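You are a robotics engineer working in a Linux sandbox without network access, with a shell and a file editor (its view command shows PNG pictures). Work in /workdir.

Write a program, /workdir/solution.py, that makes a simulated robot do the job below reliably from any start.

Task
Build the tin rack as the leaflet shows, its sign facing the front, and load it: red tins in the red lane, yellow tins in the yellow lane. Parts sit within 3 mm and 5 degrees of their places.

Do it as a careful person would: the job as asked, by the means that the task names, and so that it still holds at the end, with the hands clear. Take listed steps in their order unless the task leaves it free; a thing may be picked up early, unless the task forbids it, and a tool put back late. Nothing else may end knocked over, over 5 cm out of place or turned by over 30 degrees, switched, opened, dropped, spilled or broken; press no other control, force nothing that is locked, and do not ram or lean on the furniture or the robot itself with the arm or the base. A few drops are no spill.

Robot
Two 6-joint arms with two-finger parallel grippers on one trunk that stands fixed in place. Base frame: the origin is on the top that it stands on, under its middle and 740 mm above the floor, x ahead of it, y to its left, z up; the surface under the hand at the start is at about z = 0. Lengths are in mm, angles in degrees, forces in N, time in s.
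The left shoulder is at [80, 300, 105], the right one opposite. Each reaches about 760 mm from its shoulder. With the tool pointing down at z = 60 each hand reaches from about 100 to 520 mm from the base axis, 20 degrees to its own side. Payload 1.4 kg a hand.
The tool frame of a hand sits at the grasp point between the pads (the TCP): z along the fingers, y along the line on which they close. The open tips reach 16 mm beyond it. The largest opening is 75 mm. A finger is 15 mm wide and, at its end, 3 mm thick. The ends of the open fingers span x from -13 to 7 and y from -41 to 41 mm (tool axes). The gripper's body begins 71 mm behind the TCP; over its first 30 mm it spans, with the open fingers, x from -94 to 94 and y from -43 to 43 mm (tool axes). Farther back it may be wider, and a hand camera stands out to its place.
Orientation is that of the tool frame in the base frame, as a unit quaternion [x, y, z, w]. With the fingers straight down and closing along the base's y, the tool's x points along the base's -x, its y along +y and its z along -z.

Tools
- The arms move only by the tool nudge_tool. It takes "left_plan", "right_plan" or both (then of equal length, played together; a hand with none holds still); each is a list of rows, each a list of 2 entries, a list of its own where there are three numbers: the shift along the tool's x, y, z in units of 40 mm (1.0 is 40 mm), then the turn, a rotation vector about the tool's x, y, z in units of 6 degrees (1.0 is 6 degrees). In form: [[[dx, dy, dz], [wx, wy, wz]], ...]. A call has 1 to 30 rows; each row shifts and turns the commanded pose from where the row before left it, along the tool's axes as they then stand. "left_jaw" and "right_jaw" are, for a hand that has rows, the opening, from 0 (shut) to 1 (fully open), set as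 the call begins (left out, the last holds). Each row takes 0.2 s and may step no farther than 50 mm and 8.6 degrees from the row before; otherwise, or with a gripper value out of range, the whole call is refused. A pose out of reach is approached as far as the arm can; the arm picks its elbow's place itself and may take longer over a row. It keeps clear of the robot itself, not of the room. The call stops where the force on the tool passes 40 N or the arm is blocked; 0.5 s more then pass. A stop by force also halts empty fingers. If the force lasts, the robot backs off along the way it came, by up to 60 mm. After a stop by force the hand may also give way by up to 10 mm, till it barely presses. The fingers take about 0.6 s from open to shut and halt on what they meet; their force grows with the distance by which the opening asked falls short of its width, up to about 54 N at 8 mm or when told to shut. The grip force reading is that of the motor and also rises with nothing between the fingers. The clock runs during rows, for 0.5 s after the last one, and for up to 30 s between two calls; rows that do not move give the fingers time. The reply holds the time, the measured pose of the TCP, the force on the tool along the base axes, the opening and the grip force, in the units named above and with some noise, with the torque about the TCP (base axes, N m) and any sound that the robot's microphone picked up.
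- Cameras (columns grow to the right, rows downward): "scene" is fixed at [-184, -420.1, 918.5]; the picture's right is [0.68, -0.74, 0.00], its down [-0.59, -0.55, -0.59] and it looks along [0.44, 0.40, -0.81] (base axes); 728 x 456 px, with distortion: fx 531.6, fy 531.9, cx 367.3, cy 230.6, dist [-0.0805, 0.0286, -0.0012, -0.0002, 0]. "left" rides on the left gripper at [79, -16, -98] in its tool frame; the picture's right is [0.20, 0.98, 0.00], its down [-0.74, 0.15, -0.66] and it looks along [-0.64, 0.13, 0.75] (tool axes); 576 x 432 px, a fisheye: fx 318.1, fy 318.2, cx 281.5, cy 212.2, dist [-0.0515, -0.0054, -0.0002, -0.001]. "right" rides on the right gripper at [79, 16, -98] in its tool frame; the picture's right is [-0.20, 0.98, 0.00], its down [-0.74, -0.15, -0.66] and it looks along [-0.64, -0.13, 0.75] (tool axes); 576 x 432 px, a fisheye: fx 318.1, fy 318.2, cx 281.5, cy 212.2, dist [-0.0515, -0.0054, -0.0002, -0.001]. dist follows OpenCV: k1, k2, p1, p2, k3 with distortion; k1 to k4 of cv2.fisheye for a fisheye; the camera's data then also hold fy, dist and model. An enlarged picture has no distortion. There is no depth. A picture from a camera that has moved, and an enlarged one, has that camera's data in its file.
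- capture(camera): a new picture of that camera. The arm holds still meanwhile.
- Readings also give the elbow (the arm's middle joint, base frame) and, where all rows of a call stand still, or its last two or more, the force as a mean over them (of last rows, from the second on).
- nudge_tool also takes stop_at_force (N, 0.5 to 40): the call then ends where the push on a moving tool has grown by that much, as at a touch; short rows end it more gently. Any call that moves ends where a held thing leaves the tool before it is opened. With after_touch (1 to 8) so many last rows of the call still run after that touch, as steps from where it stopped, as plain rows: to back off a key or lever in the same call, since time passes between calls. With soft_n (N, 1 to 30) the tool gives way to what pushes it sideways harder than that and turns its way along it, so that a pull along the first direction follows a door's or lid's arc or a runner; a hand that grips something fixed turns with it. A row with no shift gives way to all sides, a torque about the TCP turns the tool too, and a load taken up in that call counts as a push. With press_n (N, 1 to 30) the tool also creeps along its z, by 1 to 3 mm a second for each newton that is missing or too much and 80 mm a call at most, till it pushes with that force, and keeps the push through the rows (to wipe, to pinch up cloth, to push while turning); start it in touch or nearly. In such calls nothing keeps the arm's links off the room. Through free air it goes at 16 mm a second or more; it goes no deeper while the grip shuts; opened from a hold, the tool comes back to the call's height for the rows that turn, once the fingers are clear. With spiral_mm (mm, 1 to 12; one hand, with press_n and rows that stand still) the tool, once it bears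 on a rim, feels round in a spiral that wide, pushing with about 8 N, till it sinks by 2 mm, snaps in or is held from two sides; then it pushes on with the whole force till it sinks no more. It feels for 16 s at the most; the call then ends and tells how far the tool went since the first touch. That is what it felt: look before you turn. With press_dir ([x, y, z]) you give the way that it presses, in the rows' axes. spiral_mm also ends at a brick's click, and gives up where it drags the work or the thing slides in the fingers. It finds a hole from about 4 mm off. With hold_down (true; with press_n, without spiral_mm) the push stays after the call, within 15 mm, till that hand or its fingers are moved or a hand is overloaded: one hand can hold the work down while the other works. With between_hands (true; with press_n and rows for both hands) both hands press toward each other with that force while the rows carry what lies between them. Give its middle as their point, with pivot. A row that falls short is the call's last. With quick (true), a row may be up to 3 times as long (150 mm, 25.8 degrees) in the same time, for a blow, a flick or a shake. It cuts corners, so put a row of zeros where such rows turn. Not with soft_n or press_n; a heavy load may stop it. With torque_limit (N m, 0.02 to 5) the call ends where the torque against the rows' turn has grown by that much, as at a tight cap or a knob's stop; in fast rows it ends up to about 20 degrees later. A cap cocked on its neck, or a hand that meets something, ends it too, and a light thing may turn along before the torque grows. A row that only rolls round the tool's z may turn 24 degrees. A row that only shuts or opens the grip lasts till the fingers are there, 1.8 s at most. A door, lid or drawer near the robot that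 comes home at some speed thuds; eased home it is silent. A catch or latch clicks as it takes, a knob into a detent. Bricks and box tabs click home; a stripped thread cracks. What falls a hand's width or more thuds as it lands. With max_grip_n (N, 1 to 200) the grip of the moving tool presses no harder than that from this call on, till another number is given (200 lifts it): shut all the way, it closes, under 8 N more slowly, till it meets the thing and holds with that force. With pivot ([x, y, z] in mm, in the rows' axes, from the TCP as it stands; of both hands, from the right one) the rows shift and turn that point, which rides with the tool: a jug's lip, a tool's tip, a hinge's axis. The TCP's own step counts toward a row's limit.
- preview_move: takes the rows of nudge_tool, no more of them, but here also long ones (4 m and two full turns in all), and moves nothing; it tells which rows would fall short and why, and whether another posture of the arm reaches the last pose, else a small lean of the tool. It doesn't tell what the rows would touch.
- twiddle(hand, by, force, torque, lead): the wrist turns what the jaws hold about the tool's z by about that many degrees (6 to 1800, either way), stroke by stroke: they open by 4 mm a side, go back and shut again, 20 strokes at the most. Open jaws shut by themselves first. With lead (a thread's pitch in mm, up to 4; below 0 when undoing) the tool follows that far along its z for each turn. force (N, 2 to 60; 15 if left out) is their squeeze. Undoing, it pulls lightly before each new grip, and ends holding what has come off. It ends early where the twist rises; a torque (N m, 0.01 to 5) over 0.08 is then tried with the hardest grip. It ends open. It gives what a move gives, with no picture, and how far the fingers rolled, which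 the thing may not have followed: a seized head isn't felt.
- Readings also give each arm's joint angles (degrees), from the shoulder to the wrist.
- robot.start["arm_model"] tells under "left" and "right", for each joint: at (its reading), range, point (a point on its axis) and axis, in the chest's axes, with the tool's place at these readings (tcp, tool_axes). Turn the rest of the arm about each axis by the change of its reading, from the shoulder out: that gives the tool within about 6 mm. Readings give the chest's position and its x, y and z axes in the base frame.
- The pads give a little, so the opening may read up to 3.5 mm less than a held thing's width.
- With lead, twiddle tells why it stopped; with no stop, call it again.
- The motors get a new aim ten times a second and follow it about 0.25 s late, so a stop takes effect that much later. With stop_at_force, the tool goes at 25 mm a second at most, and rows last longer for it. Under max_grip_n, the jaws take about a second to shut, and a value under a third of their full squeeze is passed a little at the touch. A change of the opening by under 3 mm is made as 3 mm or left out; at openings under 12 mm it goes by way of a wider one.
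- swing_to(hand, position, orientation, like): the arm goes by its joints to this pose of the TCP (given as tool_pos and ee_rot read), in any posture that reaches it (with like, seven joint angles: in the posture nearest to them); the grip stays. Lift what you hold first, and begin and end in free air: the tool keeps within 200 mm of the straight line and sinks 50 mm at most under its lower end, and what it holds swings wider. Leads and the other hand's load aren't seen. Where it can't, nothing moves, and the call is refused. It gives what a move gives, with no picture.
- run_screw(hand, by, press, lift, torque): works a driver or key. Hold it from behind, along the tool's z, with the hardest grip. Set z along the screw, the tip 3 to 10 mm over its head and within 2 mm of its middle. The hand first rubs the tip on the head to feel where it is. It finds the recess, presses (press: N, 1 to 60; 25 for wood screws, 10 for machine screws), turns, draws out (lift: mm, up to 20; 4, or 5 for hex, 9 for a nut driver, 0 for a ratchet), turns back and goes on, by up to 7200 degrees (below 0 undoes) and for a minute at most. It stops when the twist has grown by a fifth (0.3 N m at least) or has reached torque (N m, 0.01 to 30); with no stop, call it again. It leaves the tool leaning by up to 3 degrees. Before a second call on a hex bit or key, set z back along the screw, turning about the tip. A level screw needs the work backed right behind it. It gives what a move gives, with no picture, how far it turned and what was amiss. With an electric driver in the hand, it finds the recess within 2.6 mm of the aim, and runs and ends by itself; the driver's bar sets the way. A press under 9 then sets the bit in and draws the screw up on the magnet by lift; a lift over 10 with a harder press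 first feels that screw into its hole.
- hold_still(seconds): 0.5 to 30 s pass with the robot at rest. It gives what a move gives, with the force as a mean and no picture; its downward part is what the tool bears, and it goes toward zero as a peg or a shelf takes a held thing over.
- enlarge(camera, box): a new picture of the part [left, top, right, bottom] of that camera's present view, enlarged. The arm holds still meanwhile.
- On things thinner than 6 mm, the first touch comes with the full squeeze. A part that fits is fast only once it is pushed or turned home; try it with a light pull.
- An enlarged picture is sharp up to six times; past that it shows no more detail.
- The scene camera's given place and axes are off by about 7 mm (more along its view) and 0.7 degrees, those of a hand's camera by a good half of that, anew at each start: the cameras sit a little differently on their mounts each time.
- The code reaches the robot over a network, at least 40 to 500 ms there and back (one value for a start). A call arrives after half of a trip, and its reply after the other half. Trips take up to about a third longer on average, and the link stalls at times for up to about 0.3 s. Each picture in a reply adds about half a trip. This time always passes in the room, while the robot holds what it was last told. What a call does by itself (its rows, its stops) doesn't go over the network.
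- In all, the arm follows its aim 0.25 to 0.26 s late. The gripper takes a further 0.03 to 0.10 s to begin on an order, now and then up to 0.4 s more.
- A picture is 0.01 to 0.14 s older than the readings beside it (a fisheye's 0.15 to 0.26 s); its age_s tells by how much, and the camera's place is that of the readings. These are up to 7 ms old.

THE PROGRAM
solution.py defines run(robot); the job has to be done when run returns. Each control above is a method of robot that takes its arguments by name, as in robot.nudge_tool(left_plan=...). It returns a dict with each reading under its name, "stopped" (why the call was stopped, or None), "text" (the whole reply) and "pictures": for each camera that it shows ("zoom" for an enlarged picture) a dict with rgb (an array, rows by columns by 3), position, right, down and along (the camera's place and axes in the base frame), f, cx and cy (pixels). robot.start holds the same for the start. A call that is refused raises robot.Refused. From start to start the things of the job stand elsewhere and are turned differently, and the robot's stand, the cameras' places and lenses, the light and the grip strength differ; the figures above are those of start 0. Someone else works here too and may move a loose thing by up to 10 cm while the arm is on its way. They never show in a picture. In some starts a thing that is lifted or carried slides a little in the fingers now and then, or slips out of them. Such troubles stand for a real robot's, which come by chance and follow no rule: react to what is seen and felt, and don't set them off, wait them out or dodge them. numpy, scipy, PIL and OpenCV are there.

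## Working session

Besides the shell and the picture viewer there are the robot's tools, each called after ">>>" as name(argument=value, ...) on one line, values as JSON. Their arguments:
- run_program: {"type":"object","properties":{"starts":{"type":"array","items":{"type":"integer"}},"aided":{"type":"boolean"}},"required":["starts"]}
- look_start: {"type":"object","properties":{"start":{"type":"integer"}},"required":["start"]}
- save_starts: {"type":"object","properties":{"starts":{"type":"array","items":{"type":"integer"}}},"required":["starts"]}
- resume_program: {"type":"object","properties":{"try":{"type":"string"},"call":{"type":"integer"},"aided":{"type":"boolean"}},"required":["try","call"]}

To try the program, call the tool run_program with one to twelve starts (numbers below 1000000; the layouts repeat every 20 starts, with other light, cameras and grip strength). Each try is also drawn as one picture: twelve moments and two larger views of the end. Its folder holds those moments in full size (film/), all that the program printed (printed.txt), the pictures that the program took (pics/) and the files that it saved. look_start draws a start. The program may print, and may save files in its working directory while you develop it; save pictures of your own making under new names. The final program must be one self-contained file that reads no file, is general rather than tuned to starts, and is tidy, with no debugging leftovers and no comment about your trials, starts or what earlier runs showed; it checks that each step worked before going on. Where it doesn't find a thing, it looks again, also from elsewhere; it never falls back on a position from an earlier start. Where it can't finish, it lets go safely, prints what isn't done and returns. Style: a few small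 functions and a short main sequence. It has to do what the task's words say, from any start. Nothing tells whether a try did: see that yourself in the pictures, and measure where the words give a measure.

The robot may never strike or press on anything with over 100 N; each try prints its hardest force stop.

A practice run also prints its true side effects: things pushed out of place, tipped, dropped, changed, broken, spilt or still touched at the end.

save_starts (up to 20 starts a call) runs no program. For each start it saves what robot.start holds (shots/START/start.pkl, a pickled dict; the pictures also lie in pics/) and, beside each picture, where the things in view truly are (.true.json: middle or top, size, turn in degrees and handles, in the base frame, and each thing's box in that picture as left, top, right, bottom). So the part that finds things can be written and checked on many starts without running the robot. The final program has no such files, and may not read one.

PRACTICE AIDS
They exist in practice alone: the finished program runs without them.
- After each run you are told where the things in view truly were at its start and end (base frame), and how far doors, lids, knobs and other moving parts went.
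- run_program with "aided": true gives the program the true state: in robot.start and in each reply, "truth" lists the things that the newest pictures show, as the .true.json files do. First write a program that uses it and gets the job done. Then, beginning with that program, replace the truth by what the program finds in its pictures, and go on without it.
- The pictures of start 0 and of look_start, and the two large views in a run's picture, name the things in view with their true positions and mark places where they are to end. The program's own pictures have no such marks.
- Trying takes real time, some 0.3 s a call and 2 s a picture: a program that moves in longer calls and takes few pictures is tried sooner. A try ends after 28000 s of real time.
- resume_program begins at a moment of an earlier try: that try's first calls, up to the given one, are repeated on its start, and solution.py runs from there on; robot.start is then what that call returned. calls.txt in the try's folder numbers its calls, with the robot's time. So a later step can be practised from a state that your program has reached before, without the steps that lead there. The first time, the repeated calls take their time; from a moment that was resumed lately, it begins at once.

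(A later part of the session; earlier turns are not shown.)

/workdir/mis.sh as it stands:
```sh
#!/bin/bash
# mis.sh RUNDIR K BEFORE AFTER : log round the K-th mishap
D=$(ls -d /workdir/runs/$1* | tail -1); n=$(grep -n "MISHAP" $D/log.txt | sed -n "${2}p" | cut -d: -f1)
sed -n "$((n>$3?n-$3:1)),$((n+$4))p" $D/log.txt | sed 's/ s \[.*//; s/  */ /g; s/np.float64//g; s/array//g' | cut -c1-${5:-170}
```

>>> run_program(starts=[191,195,173,176,177,178,179,180,183,187,188,189])

```text
start 191: the program ran to its end; ended at 777 s after 535 calls; force stops 0; side effects: none; picture: runs/055_start191/film.png
truly, at the start (base frame, mm): tin rack base middle [366.0, 44.0, 11.0], turned 91.0 degrees; lane wall middle [299.0, 431.0, 51.0], turned -91.0 degrees; lane wall middle [299.0, 385.0, 51.0], turned -91.0 degrees; lane wall middle [298.0, 339.0, 51.0], turned -91.0 degrees; cross bar middle [298.0, 293.0, 27.0], turned -1.0 degrees; cross bar middle [297.0, 247.0, 27.0], turned -1.0 degrees; lane ramp middle [157.0, -111.0, 16.0], turned -13.0 degrees; lane ramp middle [324.0, -382.0, 25.0], turned -83.0 degrees; tomato paste tin middle [254.0, -194.0, 36.0], turned -92.0 degrees; tomato paste tin middle [342.0, -198.0, 36.0], turned -92.0 degrees; tomato paste tin middle [430.0, -201.0, 36.0], turned -92.0 degrees; chilli paste tin middle [250.0, -294.0, 36.0], turned -92.0 degrees; chilli paste tin middle [338.0, -298.0, 36.0], turned -92.0 degrees; chilli paste tin middle [426.0, -301.0, 36.0], turned -92.0 degrees; rack sign middle [296.0, 201.0, 27.0], turned -1.0 degrees; tin board middle [337.0, -311.0, 9.0], turned -92.0 degrees
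truly, at the end (base frame, mm): tin rack base middle [326.0, 16.0, 11.0], turned -79.0 degrees; lane wall middle [351.0, -61.0, 54.0], turned -78.0 degrees; lane wall middle [335.0, 18.0, 54.0], turned -79.0 degrees; lane wall middle [319.0, 96.0, 54.0], turned -79.0 degrees; cross bar middle [426.0, 36.0, 85.0], turned -78.0 degrees; cross bar middle [245.0, -1.0, 61.0], turned -79.0 degrees; lane ramp middle [341.0, -22.0, 31.0], turned -78.0 degrees; lane ramp middle [325.0, 56.0, 31.0], turned -79.0 degrees; tomato paste tin middle [369.0, 67.0, 70.0], turned 11.0 degrees; tomato paste tin middle [317.0, 55.0, 65.0], turned 11.0 degrees; tomato paste tin middle [266.0, 43.0, 59.0], turned 11.0 degrees; chilli paste tin middle [385.0, -11.0, 70.0], turned 11.0 degrees; chilli paste tin middle [333.0, -23.0, 65.0], turned 11.0 degrees; chilli paste tin middle [281.0, -33.0, 59.0], turned 11.0 degrees; rack sign middle [216.0, -6.0, 29.0], turned -79.0 degrees; tin board middle [337.0, -311.0, 9.0], turned -92.0 degrees
done, real 2004

start 195: the program ran to its end; ended at 829 s after 549 calls; force stops 0; side effects: none; picture: runs/055_start195/film.png
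truly, at the start (base frame, mm): tin rack base middle [295.0, 28.0, 11.0], turned 5.0 degrees; lane wall middle [345.0, 425.0, 51.0], turned -90.0 degrees; lane wall middle [345.0, 379.0, 51.0], turned -90.0 degrees; lane wall middle [345.0, 333.0, 51.0], turned -90.0 degrees; cross bar middle [345.0, 287.0, 27.0], turned 0.0 degrees; cross bar middle [345.0, 241.0, 27.0], turned 0.0 degrees; lane ramp middle [345.0, -338.0, 25.0], turned -90.0 degrees; lane ramp middle [469.0, -447.0, 23.0], turned -30.0 degrees; tomato paste tin middle [257.0, -157.0, 36.0], turned -105.0 degrees; tomato paste tin middle [345.0, -157.0, 36.0], turned -106.0 degrees; tomato paste tin middle [433.0, -157.0, 36.0], turned -106.0 degrees; chilli paste tin middle [257.0, -257.0, 36.0], turned -105.0 degrees; chilli paste tin middle [345.0, -257.0, 36.0], turned -105.0 degrees; chilli paste tin middle [433.0, -257.0, 36.0], turned -106.0 degrees; rack sign middle [345.0, 195.0, 27.0], turned 0.0 degrees; plywood parts board middle [345.0, 310.0, 15.0], turned -90.0 degrees
truly, at the end (base frame, mm): tin rack base middle [303.0, 44.0, 11.0], turned -90.0 degrees; lane wall middle [312.0, -36.0, 54.0], turned -90.0 degrees; lane wall middle [312.0, 44.0, 54.0], turned -90.0 degrees; lane wall middle [312.0, 124.0, 54.0], turned -90.0 degrees; cross bar middle [404.0, 44.0, 85.0], turned -90.0 degrees; cross bar middle [220.0, 44.0, 61.0], turned -90.0 degrees; lane ramp middle [309.0, 84.0, 31.0], turned -90.0 degrees; lane ramp middle [309.0, 4.0, 31.0], turned -90.0 degrees; tomato paste tin middle [355.0, 83.0, 70.0], turned 0.0 degrees; tomato paste tin middle [302.0, 84.0, 65.0], turned 0.0 degrees; tomato paste tin middle [249.0, 84.0, 59.0], turned 0.0 degrees; chilli paste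 tin middle [355.0, 6.0, 70.0], turned 0.0 degrees; chilli paste tin middle [302.0, 3.0, 65.0], turned 0.0 degrees; chilli paste tin middle [249.0, 2.0, 59.0], turned 0.0 degrees; rack sign middle [192.0, 44.0, 29.0], turned -90.0 degrees; plywood parts board middle [345.0, 310.0, 15.0], turned -90.0 degrees
done, real 1971

start 173: the program ran to its end; ended at 870 s after 528 calls; force stops 0; side effects: none; picture: runs/055_start173/film.png
truly, at the start (base frame, mm): tin rack base middle [269.0, 31.0, 11.0], turned -87.0 degrees; lane wall middle [297.0, 422.0, 51.0], turned -94.0 degrees; lane wall middle [294.0, 376.0, 51.0], turned -94.0 degrees; lane wall middle [291.0, 331.0, 51.0], turned -94.0 degrees; cross bar middle [288.0, 285.0, 27.0], turned -4.0 degrees; cross bar middle [285.0, 239.0, 27.0], turned -4.0 degrees; lane ramp middle [298.0, -335.0, 25.0], turned -91.0 degrees; lane ramp middle [234.0, -488.0, 16.0], turned -108.0 degrees; tomato paste tin middle [213.0, -153.0, 36.0], turned -92.0 degrees; tomato paste tin middle [301.0, -154.0, 36.0], turned -92.0 degrees; tomato paste tin middle [389.0, -156.0, 36.0], turned -92.0 degrees; chilli paste tin middle [211.0, -253.0, 36.0], turned -92.0 degrees; chilli paste tin middle [299.0, -254.0, 36.0], turned -91.0 degrees; chilli paste tin middle [387.0, -256.0, 36.0], turned -92.0 degrees; rack sign middle [282.0, 193.0, 27.0], turned -4.0 degrees; tin board middle [299.0, -267.0, 9.0], turned -91.0 degrees
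truly, at the end (base frame, mm): tin rack base middle [269.0, 31.0, 11.0], turned -87.0 degrees; lane wall middle [283.0, -49.0, 54.0], turned -87.0 degrees; lane wall middle [278.0, 32.0, 54.0], turned -87.0 degrees; lane wall middle [274.0, 111.0, 54.0], turned -87.0 degrees; cross bar middle [371.0, 37.0, 85.0], turned -87.0 degrees; cross bar middle [186.0, 26.0, 61.0], turned -87.0 degrees; lane ramp middle [273.0, 71.0, 31.0], turned -87.0 degrees; lane ramp middle [277.0, -9.0, 31.0], turned -87.0 degrees; tomato paste tin middle [318.0, 75.0, 70.0], turned 3.0 degrees; tomato paste tin middle [266.0, 71.0, 65.0], turned 3.0 degrees; tomato paste tin middle [213.0, 68.0, 59.0], turned 3.0 degrees; chilli paste tin middle [323.0, -4.0, 71.0], turned 3.0 degrees; chilli paste tin middle [270.0, -9.0, 65.0], turned 3.0 degrees; chilli paste tin middle [218.0, -13.0, 59.0], turned 3.0 degrees; rack sign middle [158.0, 24.0, 29.0], turned -87.0 degrees; tin board middle [299.0, -267.0, 9.0], turned -91.0 degrees
  step 7 call 292 stopped in row 3 (left hand): the held thing left the tool; the commanded pose is now the measured one
done, real 1917

start 176: the program ran to its end; ended at 707 s after 529 calls; force stops 0; side effects: none; picture: runs/055_start176/film.png
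truly, at the start (base frame, mm): tin rack base middle [319.0, 102.0, 11.0], turned -86.0 degrees; lane wall middle [309.0, 519.0, 51.0], turned -81.0 degrees; lane wall middle [316.0, 473.0, 51.0], turned -81.0 degrees; lane wall middle [324.0, 428.0, 51.0], turned -81.0 degrees; cross bar middle [331.0, 382.0, 27.0], turned 9.0 degrees; cross bar middle [338.0, 337.0, 27.0], turned 9.0 degrees; lane ramp middle [339.0, -251.0, 25.0], turned -89.0 degrees; lane ramp middle [270.0, -366.0, 22.0], turned -136.0 degrees; tomato paste tin middle [248.0, -72.0, 36.0], turned -84.0 degrees; tomato paste tin middle [335.0, -70.0, 36.0], turned -84.0 degrees; tomato paste tin middle [423.0, -69.0, 36.0], turned -84.0 degrees; chilli paste tin middle [249.0, -172.0, 36.0], turned -84.0 degrees; chilli paste tin middle [337.0, -170.0, 36.0], turned -83.0 degrees; chilli paste tin middle [425.0, -169.0, 36.0], turned -84.0 degrees; rack sign middle [345.0, 291.0, 27.0], turned 9.0 degrees; plywood parts board middle [327.0, 405.0, 15.0], turned -81.0 degrees
truly, at the end (base frame, mm): tin rack base middle [319.0, 102.0, 11.0], turned -86.0 degrees; lane wall middle [334.0, 22.0, 54.0], turned -86.0 degrees; lane wall middle [329.0, 102.0, 54.0], turned -86.0 degrees; lane wall middle [324.0, 182.0, 54.0], turned -86.0 degrees; cross bar middle [421.0, 108.0, 85.0], turned -87.0 degrees; cross bar middle [237.0, 96.0, 61.0], turned -87.0 degrees; lane ramp middle [323.0, 142.0, 31.0], turned -87.0 degrees; lane ramp middle [328.0, 62.0, 31.0], turned -86.0 degrees; tomato paste tin middle [369.0, 145.0, 70.0], turned 4.0 degrees; tomato paste tin middle [316.0, 141.0, 65.0], turned 4.0 degrees; tomato paste tin middle [264.0, 137.0, 59.0], turned 4.0 degrees; chilli paste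 tin middle [373.0, 67.0, 70.0], turned 3.0 degrees; chilli paste tin middle [321.0, 63.0, 65.0], turned 3.0 degrees; chilli paste tin middle [268.0, 59.0, 59.0], turned 3.0 degrees; rack sign middle [208.0, 95.0, 29.0], turned -86.0 degrees; plywood parts board middle [327.0, 406.0, 15.0], turned -81.0 degrees
  step 1 call 80 there is no clear way
  step 1 call 92 there is no clear way
done, real 1798

start 177: the program ran to its end; ended at 767 s after 495 calls; force stops 0; side effects: none; picture: runs/055_start177/film.png
truly, at the start (base frame, mm): tin rack base middle [350.0, 41.0, 11.0], turned -96.0 degrees; lane wall middle [306.0, 429.0, 51.0], turned -87.0 degrees; lane wall middle [308.0, 383.0, 51.0], turned -87.0 degrees; lane wall middle [310.0, 337.0, 51.0], turned -87.0 degrees; cross bar middle [312.0, 291.0, 27.0], turned 3.0 degrees; cross bar middle [314.0, 245.0, 27.0], turned 3.0 degrees; lane ramp middle [250.0, -404.0, 25.0], turned -156.0 degrees; lane ramp middle [354.0, -453.0, 23.0], turned 165.0 degrees; tomato paste tin middle [226.0, -168.0, 36.0], turned -79.0 degrees; tomato paste tin middle [314.0, -163.0, 36.0], turned -79.0 degrees; tomato paste tin middle [402.0, -158.0, 36.0], turned -79.0 degrees; chilli paste tin middle [232.0, -268.0, 36.0], turned -79.0 degrees; chilli paste tin middle [320.0, -263.0, 36.0], turned -78.0 degrees; chilli paste tin middle [408.0, -257.0, 36.0], turned -80.0 degrees; rack sign middle [317.0, 199.0, 27.0], turned 3.0 degrees; tin board middle [321.0, -276.0, 9.0], turned -87.0 degrees
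truly, at the end (base frame, mm): tin rack base middle [350.0, 41.0, 11.0], turned -96.0 degrees; lane wall middle [350.0, -40.0, 54.0], turned -96.0 degrees; lane wall middle [359.0, 40.0, 54.0], turned -96.0 degrees; lane wall middle [368.0, 119.0, 54.0], turned -96.0 degrees; cross bar middle [451.0, 30.0, 85.0], turned -96.0 degrees; cross bar middle [267.0, 50.0, 61.0], turned -96.0 degrees; lane ramp middle [360.0, 79.0, 31.0], turned -97.0 degrees; lane ramp middle [352.0, 0.0, 31.0], turned -97.0 degrees; tomato paste tin middle [406.0, 76.0, 70.0], turned -6.0 degrees; tomato paste tin middle [353.0, 82.0, 65.0], turned -6.0 degrees; tomato paste tin middle [301.0, 87.0, 59.0], turned -6.0 degrees; chilli paste tin middle [397.0, -2.0, 70.0], turned -6.0 degrees; chilli paste tin middle [344.0, 3.0, 65.0], turned -6.0 degrees; chilli paste tin middle [292.0, 8.0, 59.0], turned -6.0 degrees; rack sign middle [238.0, 53.0, 29.0], turned -96.0 degrees; tin board middle [321.0, -276.0, 9.0], turned -87.0 degrees
done, real 1714

start 178: the program ran to its end; ended at 785 s after 521 calls; force stops 0; side effects: none; picture: runs/055_start178/film.png
truly, at the start (base frame, mm): tin rack base middle [349.0, 35.0, 11.0], turned -82.0 degrees; lane wall middle [345.0, 425.0, 51.0], turned -90.0 degrees; lane wall middle [345.0, 379.0, 51.0], turned -90.0 degrees; lane wall middle [345.0, 333.0, 51.0], turned -90.0 degrees; cross bar middle [345.0, 287.0, 27.0], turned 0.0 degrees; cross bar middle [345.0, 241.0, 27.0], turned 0.0 degrees; lane ramp middle [334.0, -355.0, 25.0], turned -90.0 degrees; lane ramp middle [460.0, -455.0, 23.0], turned 66.0 degrees; tomato paste tin middle [244.0, -174.0, 36.0], turned -101.0 degrees; tomato paste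 tin middle [332.0, -174.0, 36.0], turned -101.0 degrees; tomato paste tin middle [420.0, -173.0, 36.0], turned -101.0 degrees; chilli paste tin middle [245.0, -274.0, 36.0], turned -101.0 degrees; chilli paste tin middle [333.0, -274.0, 36.0], turned -101.0 degrees; chilli paste tin middle [421.0, -273.0, 36.0], turned -102.0 degrees; rack sign middle [345.0, 195.0, 27.0], turned 0.0 degrees; plywood parts board middle [345.0, 310.0, 15.0], turned -90.0 degrees
truly, at the end (base frame, mm): tin rack base middle [349.0, 35.0, 11.0], turned -82.0 degrees; lane wall middle [369.0, -44.0, 54.0], turned -82.0 degrees; lane wall middle [358.0, 36.0, 54.0], turned -82.0 degrees; lane wall middle [347.0, 115.0, 54.0], turned -82.0 degrees; cross bar middle [450.0, 48.0, 85.0], turned -82.0 degrees; cross bar middle [267.0, 23.0, 61.0], turned -82.0 degrees; lane ramp middle [350.0, 75.0, 31.0], turned -82.0 degrees; lane ramp middle [361.0, -4.0, 31.0], turned -82.0 degrees; tomato paste tin middle [395.0, 82.0, 70.0], turned 8.0 degrees; tomato paste tin middle [343.0, 74.0, 65.0], turned 8.0 degrees; tomato paste tin middle [291.0, 66.0, 59.0], turned 8.0 degrees; chilli paste tin middle [406.0, 2.0, 70.0], turned 8.0 degrees; chilli paste tin middle [353.0, -4.0, 65.0], turned 8.0 degrees; chilli paste tin middle [301.0, -11.0, 59.0], turned 8.0 degrees; rack sign middle [239.0, 21.0, 29.0], turned -82.0 degrees; plywood parts board middle [345.0, 310.0, 15.0], turned -90.0 degrees
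done, real 1861

start 179: the program ran to its end; ended at 994 s after 552 calls; force stops 0; side effects: none; picture: runs/055_start179/film.png
truly, at the start (base frame, mm): tin rack base middle [330.0, 139.0, 11.0], turned -89.0 degrees; lane wall middle [307.0, 524.0, 51.0], turned -95.0 degrees; lane wall middle [303.0, 478.0, 51.0], turned -95.0 degrees; lane wall middle [299.0, 432.0, 51.0], turned -95.0 degrees; cross bar middle [296.0, 386.0, 27.0], turned -5.0 degrees; cross bar middle [292.0, 340.0, 27.0], turned -5.0 degrees; lane ramp middle [322.0, -233.0, 25.0], turned -97.0 degrees; lane ramp middle [386.0, -351.0, 23.0], turned 40.0 degrees; tomato paste tin middle [256.0, -43.0, 36.0], turned -104.0 degrees; tomato paste tin middle [343.0, -53.0, 36.0], turned -104.0 degrees; tomato paste tin middle [431.0, -63.0, 36.0], turned -104.0 degrees; chilli paste tin middle [244.0, -142.0, 36.0], turned -104.0 degrees; chilli paste tin middle [332.0, -152.0, 36.0], turned -103.0 degrees; chilli paste tin middle [419.0, -163.0, 36.0], turned -104.0 degrees; rack sign middle [288.0, 295.0, 27.0], turned -5.0 degrees; tin board middle [330.0, -165.0, 9.0], turned -97.0 degrees
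truly, at the end (base frame, mm): tin rack base middle [330.0, 139.0, 11.0], turned -89.0 degrees; lane wall middle [341.0, 59.0, 54.0], turned -89.0 degrees; lane wall middle [340.0, 139.0, 54.0], turned -89.0 degrees; lane wall middle [339.0, 219.0, 54.0], turned -89.0 degrees; cross bar middle [432.0, 140.0, 85.0], turned -89.0 degrees; cross bar middle [247.0, 138.0, 61.0], turned -89.0 degrees; lane ramp middle [337.0, 179.0, 31.0], turned -89.0 degrees; lane ramp middle [337.0, 99.0, 31.0], turned -90.0 degrees; tomato paste tin middle [382.0, 178.0, 70.0], turned 1.0 degrees; tomato paste tin middle [329.0, 178.0, 65.0], turned 1.0 degrees; tomato paste tin middle [276.0, 178.0, 59.0], turned 1.0 degrees; chilli paste tin middle [383.0, 101.0, 70.0], turned 1.0 degrees; chilli paste tin middle [330.0, 101.0, 65.0], turned 1.0 degrees; chilli paste tin middle [277.0, 100.0, 59.0], turned 1.0 degrees; rack sign middle [219.0, 138.0, 29.0], turned -89.0 degrees; tin board middle [330.0, -165.0, 9.0], turned -97.0 degrees
done, real 2093

start 180: the program ran to its end; ended at 828 s after 590 calls; force stops 0; side effects: none; picture: runs/055_start180/film.png
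truly, at the start (base frame, mm): tin rack base middle [318.0, 66.0, 11.0], turned -94.0 degrees; lane wall middle [310.0, 468.0, 51.0], turned -99.0 degrees; lane wall middle [303.0, 423.0, 51.0], turned -99.0 degrees; lane wall middle [296.0, 377.0, 51.0], turned -99.0 degrees; cross bar middle [289.0, 332.0, 27.0], turned -9.0 degrees; cross bar middle [282.0, 286.0, 27.0], turned -9.0 degrees; lane ramp middle [279.0, -310.0, 25.0], turned 80.0 degrees; lane ramp middle [317.0, -409.0, 25.0], turned 47.0 degrees; tomato paste tin middle [255.0, -119.0, 36.0], turned -101.0 degrees; tomato paste tin middle [341.0, -137.0, 36.0], turned -101.0 degrees; tomato paste tin middle [428.0, -155.0, 36.0], turned -101.0 degrees; chilli paste tin middle [235.0, -217.0, 36.0], turned -101.0 degrees; chilli paste tin middle [321.0, -235.0, 36.0], turned -101.0 degrees; chilli paste tin middle [407.0, -253.0, 36.0], turned -101.0 degrees; rack sign middle [275.0, 241.0, 27.0], turned -9.0 degrees; tin board middle [318.0, -248.0, 9.0], turned -102.0 degrees
truly, at the end (base frame, mm): tin rack base middle [318.0, 66.0, 11.0], turned -94.0 degrees; lane wall middle [323.0, -15.0, 54.0], turned -94.0 degrees; lane wall middle [328.0, 65.0, 54.0], turned -94.0 degrees; lane wall middle [334.0, 144.0, 54.0], turned -94.0 degrees; cross bar middle [420.0, 58.0, 85.0], turned 86.0 degrees; cross bar middle [236.0, 71.0, 61.0], turned -94.0 degrees; lane ramp middle [328.0, 105.0, 31.0], turned -94.0 degrees; lane ramp middle [322.0, 26.0, 31.0], turned -94.0 degrees; tomato paste tin middle [373.0, 103.0, 70.0], turned -4.0 degrees; tomato paste tin middle [321.0, 105.0, 65.0], turned -4.0 degrees; tomato paste tin middle [268.0, 109.0, 59.0], turned -4.0 degrees; chilli paste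 tin middle [368.0, 24.0, 70.0], turned -4.0 degrees; chilli paste tin middle [315.0, 27.0, 65.0], turned -4.0 degrees; chilli paste tin middle [263.0, 31.0, 59.0], turned -4.0 degrees; rack sign middle [208.0, 74.0, 29.0], turned -94.0 degrees; tin board middle [318.0, -248.0, 9.0], turned -102.0 degrees
  step 6 call 299 the cross bar is not where it was
done, real 1963

start 183: the program ran to its end; ended at 826 s after 588 calls; force stops 0; side effects: none; picture: runs/055_start183/film.png
truly, at the start (base frame, mm): tin rack base middle [318.0, 132.0, 11.0], turned -85.0 degrees; lane wall middle [333.0, 517.0, 51.0], turned -88.0 degrees; lane wall middle [335.0, 471.0, 51.0], turned -88.0 degrees; lane wall middle [337.0, 425.0, 51.0], turned -88.0 degrees; cross bar middle [339.0, 379.0, 27.0], turned 2.0 degrees; cross bar middle [341.0, 333.0, 27.0], turned 2.0 degrees; lane ramp middle [556.0, -334.0, 16.0], turned 80.0 degrees; lane ramp middle [287.0, -364.0, 23.0], turned -10.0 degrees; tomato paste tin middle [239.0, -76.0, 36.0], turned -83.0 degrees; tomato paste tin middle [327.0, -73.0, 36.0], turned -83.0 degrees; tomato paste tin middle [415.0, -69.0, 36.0], turned -83.0 degrees; chilli paste tin middle [243.0, -176.0, 36.0], turned -83.0 degrees; chilli paste tin middle [331.0, -173.0, 36.0], turned -83.0 degrees; chilli paste tin middle [419.0, -169.0, 36.0], turned -83.0 degrees; rack sign middle [343.0, 287.0, 27.0], turned 2.0 degrees; plywood parts board middle [338.0, 402.0, 15.0], turned -88.0 degrees
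truly, at the end (base frame, mm): tin rack base middle [318.0, 132.0, 11.0], turned -85.0 degrees; lane wall middle [335.0, 53.0, 54.0], turned -85.0 degrees; lane wall middle [328.0, 133.0, 54.0], turned -85.0 degrees; lane wall middle [320.0, 212.0, 54.0], turned -85.0 degrees; cross bar middle [420.0, 141.0, 85.0], turned 95.0 degrees; cross bar middle [236.0, 125.0, 61.0], turned -85.0 degrees; lane ramp middle [328.0, 92.0, 31.0], turned -85.0 degrees; lane ramp middle [321.0, 172.0, 31.0], turned -85.0 degrees; tomato paste tin middle [367.0, 175.0, 70.0], turned 5.0 degrees; tomato paste tin middle [314.0, 171.0, 65.0], turned 5.0 degrees; tomato paste tin middle [261.0, 166.0, 59.0], turned 5.0 degrees; chilli paste tin middle [374.0, 99.0, 70.0], turned 5.0 degrees; chilli paste tin middle [321.0, 94.0, 65.0], turned 5.0 degrees; chilli paste tin middle [269.0, 89.0, 59.0], turned 5.0 degrees; rack sign middle [206.0, 123.0, 29.0], turned -85.0 degrees; plywood parts board middle [338.0, 402.0, 15.0], turned -88.0 degrees
done, real 1924

start 187: the program ran to its end; ended at 901 s after 589 calls; force stops 0; side effects: none; picture: runs/055_start187/film.png
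truly, at the start (base frame, mm): tin rack base middle [339.0, 28.0, 11.0], turned 104.0 degrees; lane wall middle [307.0, 433.0, 51.0], turned -91.0 degrees; lane wall middle [307.0, 387.0, 51.0], turned -91.0 degrees; lane wall middle [306.0, 341.0, 51.0], turned -91.0 degrees; cross bar middle [305.0, 295.0, 27.0], turned -1.0 degrees; cross bar middle [304.0, 249.0, 27.0], turned -1.0 degrees; lane ramp middle [381.0, -493.0, 16.0], turned 59.0 degrees; lane ramp middle [348.0, -356.0, 25.0], turned 97.0 degrees; tomato paste tin middle [257.0, -157.0, 36.0], turned -89.0 degrees; tomato paste tin middle [345.0, -157.0, 36.0], turned -90.0 degrees; tomato paste tin middle [433.0, -157.0, 36.0], turned -90.0 degrees; chilli paste tin middle [257.0, -257.0, 36.0], turned -89.0 degrees; chilli paste tin middle [345.0, -257.0, 36.0], turned -89.0 degrees; chilli paste tin middle [433.0, -257.0, 36.0], turned -90.0 degrees; rack sign middle [303.0, 203.0, 27.0], turned -1.0 degrees; tin board middle [345.0, -270.0, 9.0], turned -90.0 degrees
truly, at the end (base frame, mm): tin rack base middle [285.0, 28.0, 11.0], turned -78.0 degrees; lane wall middle [311.0, -48.0, 54.0], turned -78.0 degrees; lane wall middle [294.0, 30.0, 54.0], turned -78.0 degrees; lane wall middle [278.0, 108.0, 54.0], turned -78.0 degrees; cross bar middle [385.0, 50.0, 85.0], turned -78.0 degrees; cross bar middle [204.0, 10.0, 61.0], turned -78.0 degrees; lane ramp middle [300.0, -10.0, 31.0], turned -78.0 degrees; lane ramp middle [283.0, 68.0, 31.0], turned -78.0 degrees; tomato paste tin middle [327.0, 80.0, 70.0], turned 12.0 degrees; tomato paste tin middle [276.0, 68.0, 65.0], turned 12.0 degrees; tomato paste tin middle [225.0, 56.0, 59.0], turned 12.0 degrees; chilli paste tin middle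 [344.0, 2.0, 70.0], turned 12.0 degrees; chilli paste tin middle [293.0, -10.0, 65.0], turned 12.0 degrees; chilli paste tin middle [241.0, -21.0, 59.0], turned 12.0 degrees; rack sign middle [176.0, 5.0, 29.0], turned -78.0 degrees; tin board middle [345.0, -270.0, 9.0], turned -90.0 degrees
  step 0 call 87 the ramp is not where it was
done, real 1999

start 188: the program ran to its end; ended at 864 s after 616 calls; force stops 0; side effects: none; picture: runs/055_start188/film.png
truly, at the start (base frame, mm): tin rack base middle [284.0, 118.0, 11.0], turned -84.0 degrees; lane wall middle [292.0, 523.0, 51.0], turned -88.0 degrees; lane wall middle [293.0, 477.0, 51.0], turned -88.0 degrees; lane wall middle [295.0, 431.0, 51.0], turned -88.0 degrees; cross bar middle [296.0, 385.0, 27.0], turned 2.0 degrees; cross bar middle [298.0, 339.0, 27.0], turned 2.0 degrees; lane ramp middle [551.0, -302.0, 16.0], turned 11.0 degrees; lane ramp middle [267.0, -355.0, 22.0], turned 47.0 degrees; tomato paste tin middle [188.0, -63.0, 36.0], turned -84.0 degrees; tomato paste tin middle [276.0, -60.0, 36.0], turned -85.0 degrees; tomato paste tin middle [364.0, -56.0, 36.0], turned -85.0 degrees; chilli paste tin middle [192.0, -163.0, 36.0], turned -84.0 degrees; chilli paste tin middle [280.0, -160.0, 36.0], turned -84.0 degrees; chilli paste tin middle [368.0, -156.0, 36.0], turned -85.0 degrees; rack sign middle [299.0, 293.0, 27.0], turned 2.0 degrees; plywood parts board middle [296.0, 408.0, 15.0], turned -88.0 degrees
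truly, at the end (base frame, mm): tin rack base middle [284.0, 118.0, 11.0], turned -84.0 degrees; lane wall middle [301.0, 39.0, 54.0], turned -84.0 degrees; lane wall middle [293.0, 119.0, 54.0], turned -84.0 degrees; lane wall middle [285.0, 198.0, 54.0], turned -84.0 degrees; cross bar middle [385.0, 128.0, 85.0], turned -84.0 degrees; cross bar middle [201.0, 109.0, 61.0], turned -84.0 degrees; lane ramp middle [295.0, 79.0, 31.0], turned -84.0 degrees; lane ramp middle [287.0, 158.0, 31.0], turned -84.0 degrees; tomato paste tin middle [332.0, 164.0, 70.0], turned 6.0 degrees; tomato paste tin middle [279.0, 157.0, 65.0], turned 6.0 degrees; tomato paste tin middle [227.0, 151.0, 59.0], turned 6.0 degrees; chilli paste tin middle [340.0, 83.0, 70.0], turned 6.0 degrees; chilli paste tin middle [287.0, 80.0, 65.0], turned 6.0 degrees; chilli paste tin middle [235.0, 74.0, 59.0], turned 6.0 degrees; rack sign middle [174.0, 108.0, 29.0], turned -84.0 degrees; plywood parts board middle [296.0, 409.0, 15.0], turned -88.0 degrees
done, real 2061

start 189: the program ran to its end; ended at 835 s after 599 calls; force stops 0; side effects: none; picture: runs/055_start189/film.png
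truly, at the start (base frame, mm): tin rack base middle [338.0, 67.0, 11.0], turned -95.0 degrees; lane wall middle [340.0, 483.0, 51.0], turned -91.0 degrees; lane wall middle [339.0, 437.0, 51.0], turned -91.0 degrees; lane wall middle [339.0, 391.0, 51.0], turned -91.0 degrees; cross bar middle [338.0, 345.0, 27.0], turned -1.0 degrees; cross bar middle [337.0, 299.0, 27.0], turned -1.0 degrees; lane ramp middle [356.0, -312.0, 25.0], turned 88.0 degrees; lane ramp middle [538.0, -351.0, 21.0], turned 84.0 degrees; tomato paste tin middle [241.0, -102.0, 36.0], turned -103.0 degrees; tomato paste tin middle [329.0, -102.0, 36.0], turned -103.0 degrees; tomato paste tin middle [417.0, -103.0, 36.0], turned -103.0 degrees; chilli paste tin middle [241.0, -202.0, 36.0], turned -103.0 degrees; chilli paste tin middle [329.0, -202.0, 36.0], turned -103.0 degrees; chilli paste tin middle [417.0, -203.0, 36.0], turned -104.0 degrees; rack sign middle [337.0, 253.0, 27.0], turned -1.0 degrees; plywood parts board middle [338.0, 368.0, 15.0], turned -91.0 degrees
truly, at the end (base frame, mm): tin rack base middle [338.0, 67.0, 11.0], turned -95.0 degrees; lane wall middle [340.0, -14.0, 54.0], turned -95.0 degrees; lane wall middle [347.0, 66.0, 54.0], turned -95.0 degrees; lane wall middle [354.0, 145.0, 54.0], turned -95.0 degrees; cross bar middle [439.0, 57.0, 85.0], turned -95.0 degrees; cross bar middle [255.0, 74.0, 61.0], turned -95.0 degrees; lane ramp middle [348.0, 106.0, 31.0], turned -95.0 degrees; lane ramp middle [340.0, 26.0, 31.0], turned -95.0 degrees; tomato paste tin middle [393.0, 102.0, 70.0], turned -5.0 degrees; tomato paste tin middle [341.0, 105.0, 65.0], turned -5.0 degrees; tomato paste tin middle [288.0, 109.0, 59.0], turned -5.0 degrees;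 chilli paste tin middle [386.0, 24.0, 70.0], turned -5.0 degrees; chilli paste tin middle [334.0, 28.0, 65.0], turned -5.0 degrees; chilli paste tin middle [281.0, 32.0, 59.0], turned -5.0 degrees; rack sign middle [226.0, 77.0, 29.0], turned -95.0 degrees; plywood parts board middle [338.0, 369.0, 15.0], turned -91.0 degrees
  step 1 call 122 stopped in row 6 (right hand): the held thing left the tool; the commanded pose is now the measured one
done, real 1933
```

```bash
cd /workdir; ./mis.sh 055_start173 1 12 14; echo; for f in runs/0[3-5]*/log.txt; do grep -n "left the tool\|not between the fingers" $f | grep MISHAP | while IFS=: read n rest; do k=$(head -n $n $f | grep "== checkpoint [0-9]* " | tail -1 | awk '{print $3}'); prev=$(head -n $n $f | grep "^#" | tail -4 | awk '{print $2,$3,$4}' | tr '\n' ';'); z=$(head -n $n $f | grep "^#" | tail -1 | sed 's/  */ /g; s/.* p \[/[/; s/ f .*//'); echo "$(dirname $f | cut -c6-) step $k $(echo $rest | cut -c8-40) | $prev $z"; done; done
```

```text
home? True [-164.06 137.09 -2.7 0.24 -0.05 83.05] 306.1 -3.2
grip sign 0.62 [-16. 0. 31.] [ 0. 0. -1.] [0. 1. 0.] [ 0. -111.85 11.5 0. 0. 0. ] left
watch 15.0 [ 16.19 -27.02 114.11 68.54 22.08 14.53]
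#284 456s r 11 {'right_jaw': 1.0} p [ 234.5 -192.5 182.8] f [-1. -1. -3.] q [ 17 -28 114 68 68 -13] g 75.0 
#286 460s l 13 {'left_jaw': 0.3} p [263.5 190.3 105.1] f [ 1. -1. 1.] q [ 24 -1 110 69 88 19] g 25.3 
 o145 l sign 0.97/0.72/120 d [-1.34 -0.25 0.38 0.08 0. -0.06]
#288 462s l 5 p [265. 191.4 63.9] f [ 1. -1. 1.] q [ 23 1 118 60 89 19] g 25.3 
 o146 l sign 0.95/0.84/128 d [-0.84 -0.2 -0.22 0.05 0.11 -0.07]
#290 464s l 3 p [264.9 190.6 42.5] f [ 0. -1. 2.] q [ 24 2 121 55 89 19] g 25.3 
#291 465s l 3 {'left_jaw': 0.0} p [265. 191.7 42.8] f [-0. -0. -0.] q [ 23 2 121 56 89 19] g 2.2 
#292 467s l 3 p [265.6 193.7 64.5] f [-1. -0. -2.] q [ 23 1 118 60 89 18] g 0.0 stopped in row 3 (left hand): the held thing left the tool; the commanded pose is now the 
SYNC stopped in row 3 (left hand): the held thing left the tool; the commanded pose is now the measured one [-22.95 0.5 117.06 60.92 -0.58 18.05] [ 0.32 -0.03 0.15 -0.08 
MISHAP stopped in row 3 (left hand): the held thing left the tool; the commanded pose is now the measured one
== checkpoint 7m1 call 292 real 1090 {'nudg': 541, 'prev': 68, 'capt': 224, 'enla': 97}
#293 469s l 4 p [265.2 193.9 93.3] f [-1. -1. -1.] q [ 23 0 112 68 89 18] g 0.0 
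home? True [-163.89 136.01 -2.55 0.3 0. 83.04] 305.2 -3.0
grip sign 0.65 [-16. 0. 31.] [ 0. 0. -1.] [0. 1. 0.] [ 0. -111.85 11.5 0. 0. 0. ] left
watch 13.94 [ 17.03 -27.47 114.36 68.17 21.63 13.31]
#295 472s l 2 {'left_jaw': 0.3} p [265.2 191. 102.6] f [ 1. 0. -1.] q [ 24 -1 110 69 89 19] g 25.1 
 o147 l sign 0.96/0.76/119 d [-0.37 -0.84 0.33 -0. -0. -0.21]
#297 474s l 5 p [264.3 190.9 64.9] f [0. 1. 0.] q [ 24 1 118 60 89 19] g 25.1 
 o148 l sign 0.95/0.83/127 d [-0.1 -0.25 -0.44 0.11 0.04 -0.03]
#299 476s l 3 p [265.4 190.9 42.1] f [-0. -0. 2.] q [ 24 2 121 55 89 19] g 25.1 
#300 478s l 3 {'left_jaw': 0.0} p [265.3 191.2 42.3] f [0. 0. 0.] q [ 24 2 121 55 89 19] g 2.2 
#301 479s l 3 p [265.3 192. 62.8] f [ 0. -0. -2.] q [ 23 1 118 60 89 18] g 2.2 
rise [ 0.12 0.74 20.5 ]
#302 481s l 4 p [265.4 192.6 91.6] f [-1. 1. -1.] q [ 23 0 112 67 89 18] g 2.2 

032_start71 step 0 stopped in row 6 (left hand): the | 142s l 7;144s l 6;146s l 6;148s l 6; [317.5 -8.7 113.7]
035_start71 step 0 stopped in row 8 (left hand): the | 177s l 5;179s l 3;181s l 3;184s l 8; [293. -8.6 159.5]
036_start50 step 0 stopped in row 5 (left hand): the | 144s l 6;147s l 10;150s l 11;151s l 5; [266.9 9.8 169. ]
036_start50 step 0 stopped in row 6 (right hand): th | 202s r 5;204s r 3;206s r 3;208s r 6; [ 325.3 -376.3 83.1]
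036_start50 step 5 the cross bar is not between the  | 876s l 5;878s l 3;879s l 3;880s l 3; [372.9 314.1 42.9]
039_start61 step 5 the cross bar is not between the  | 390s l 5;393s l 3;394s l 3;396s l 3; [291.9 396. 42.5]
039_start67 step 12 the yellow tin is not between the | 1126s r 6;1129s r 3;1131s r 3;1133s r 3; [343.6 28.9 74.8]
039_start68 step 12 the yellow tin is not between the | 906s l 4;907s l 3;909s l 3;910s l 3; [313.9 84.3 84.1]
039_start69 step 7 the sign is not between the finge | 631s l 6;634s l 4;636s l 3;637s l 3; [188.1 83.2 22.9]
041_start88 step 0 stopped in row 7 (right hand): th | 182s r 3;184s r 3;185s r 5;189s r 7; [306.7 153.5 74.7]
049_start116 step 5 the cross bar is not between the  | 395s l 5;397s l 4;398s l 3;399s l 3; [308.4 381.7 38.3]
049_start116 step 5 the cross bar is not between the  | 419s l 5;421s l 4;423s l 3;424s l 3; [307.7 383.1 39.7]
049_start116 step 5 the cross bar is not between the  | 445s l 5;447s l 4;448s l 3;450s l 3; [309.2 383. 39.3]
049_start116 step 5 the cross bar is not between the  | 469s l 5;471s l 4;473s l 3;474s l 3; [308.6 382.7 37.7]
049_start116 step 5 the cross bar is not between the  | 493s l 5;494s l 4;496s l 3;497s l 3; [309.4 383.5 38.1]
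049_start116 step 5 the cross bar is not between the  | 516s l 5;517s l 3;518s l 3;520s l 3; [310.1 384.1 41.3]
049_start116 step 5 the cross bar is not between the  | 538s l 5;540s l 3;541s l 3;542s l 3; [307.8 384.4 37. ]
049_start116 step 5 the cross bar is not between the  | 561s l 5;562s l 3;564s l 3;565s l 3; [309.8 384.4 39.1]
051_start133 step 1 stopped in row 6 (right hand): th | 226s r 5;227s r 3;228s r 3;230s r 6; [ 168.2 -519. 76.8]
051_start134 step 1 stopped in row 6 (right hand): th | 240s r 5;241s r 3;242s r 3;244s r 6; [ 280.3 -473. 83.8]
051_start136 step 0 stopped in row 5 (right hand): th | 112s r 4;114s r 3;116s r 3;118s r 6; [ 350.8 -250.1 89.2]
053_start153 step 1 stopped in row 20 (right hand): t | 162s r 3;164s r 3;165s r 6;171s r 20; [280.5 0.6 70.2]
054_start154 step 1 stopped in row 6 (right hand): th | 268s r 5;270s r 3;271s r 3;272s r 6; [ 280.7 -471.2 83.2]
054_start167 step 0 stopped in row 5 (left hand): the | 205s l 11;208s l 9;210s l 6;212s l 5; [303.6 32.2 52.3]
055_start173 step 7 stopped in row 3 (left hand): the | 462s l 5;464s l 3;465s l 3;467s l 3; [265.6 193.7 64.5]
055_start189 step 1 stopped in row 6 (right hand): th | 182s r 5;183s r 3;184s r 3;186s r 6; [340.7 3.9 100.8]
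```

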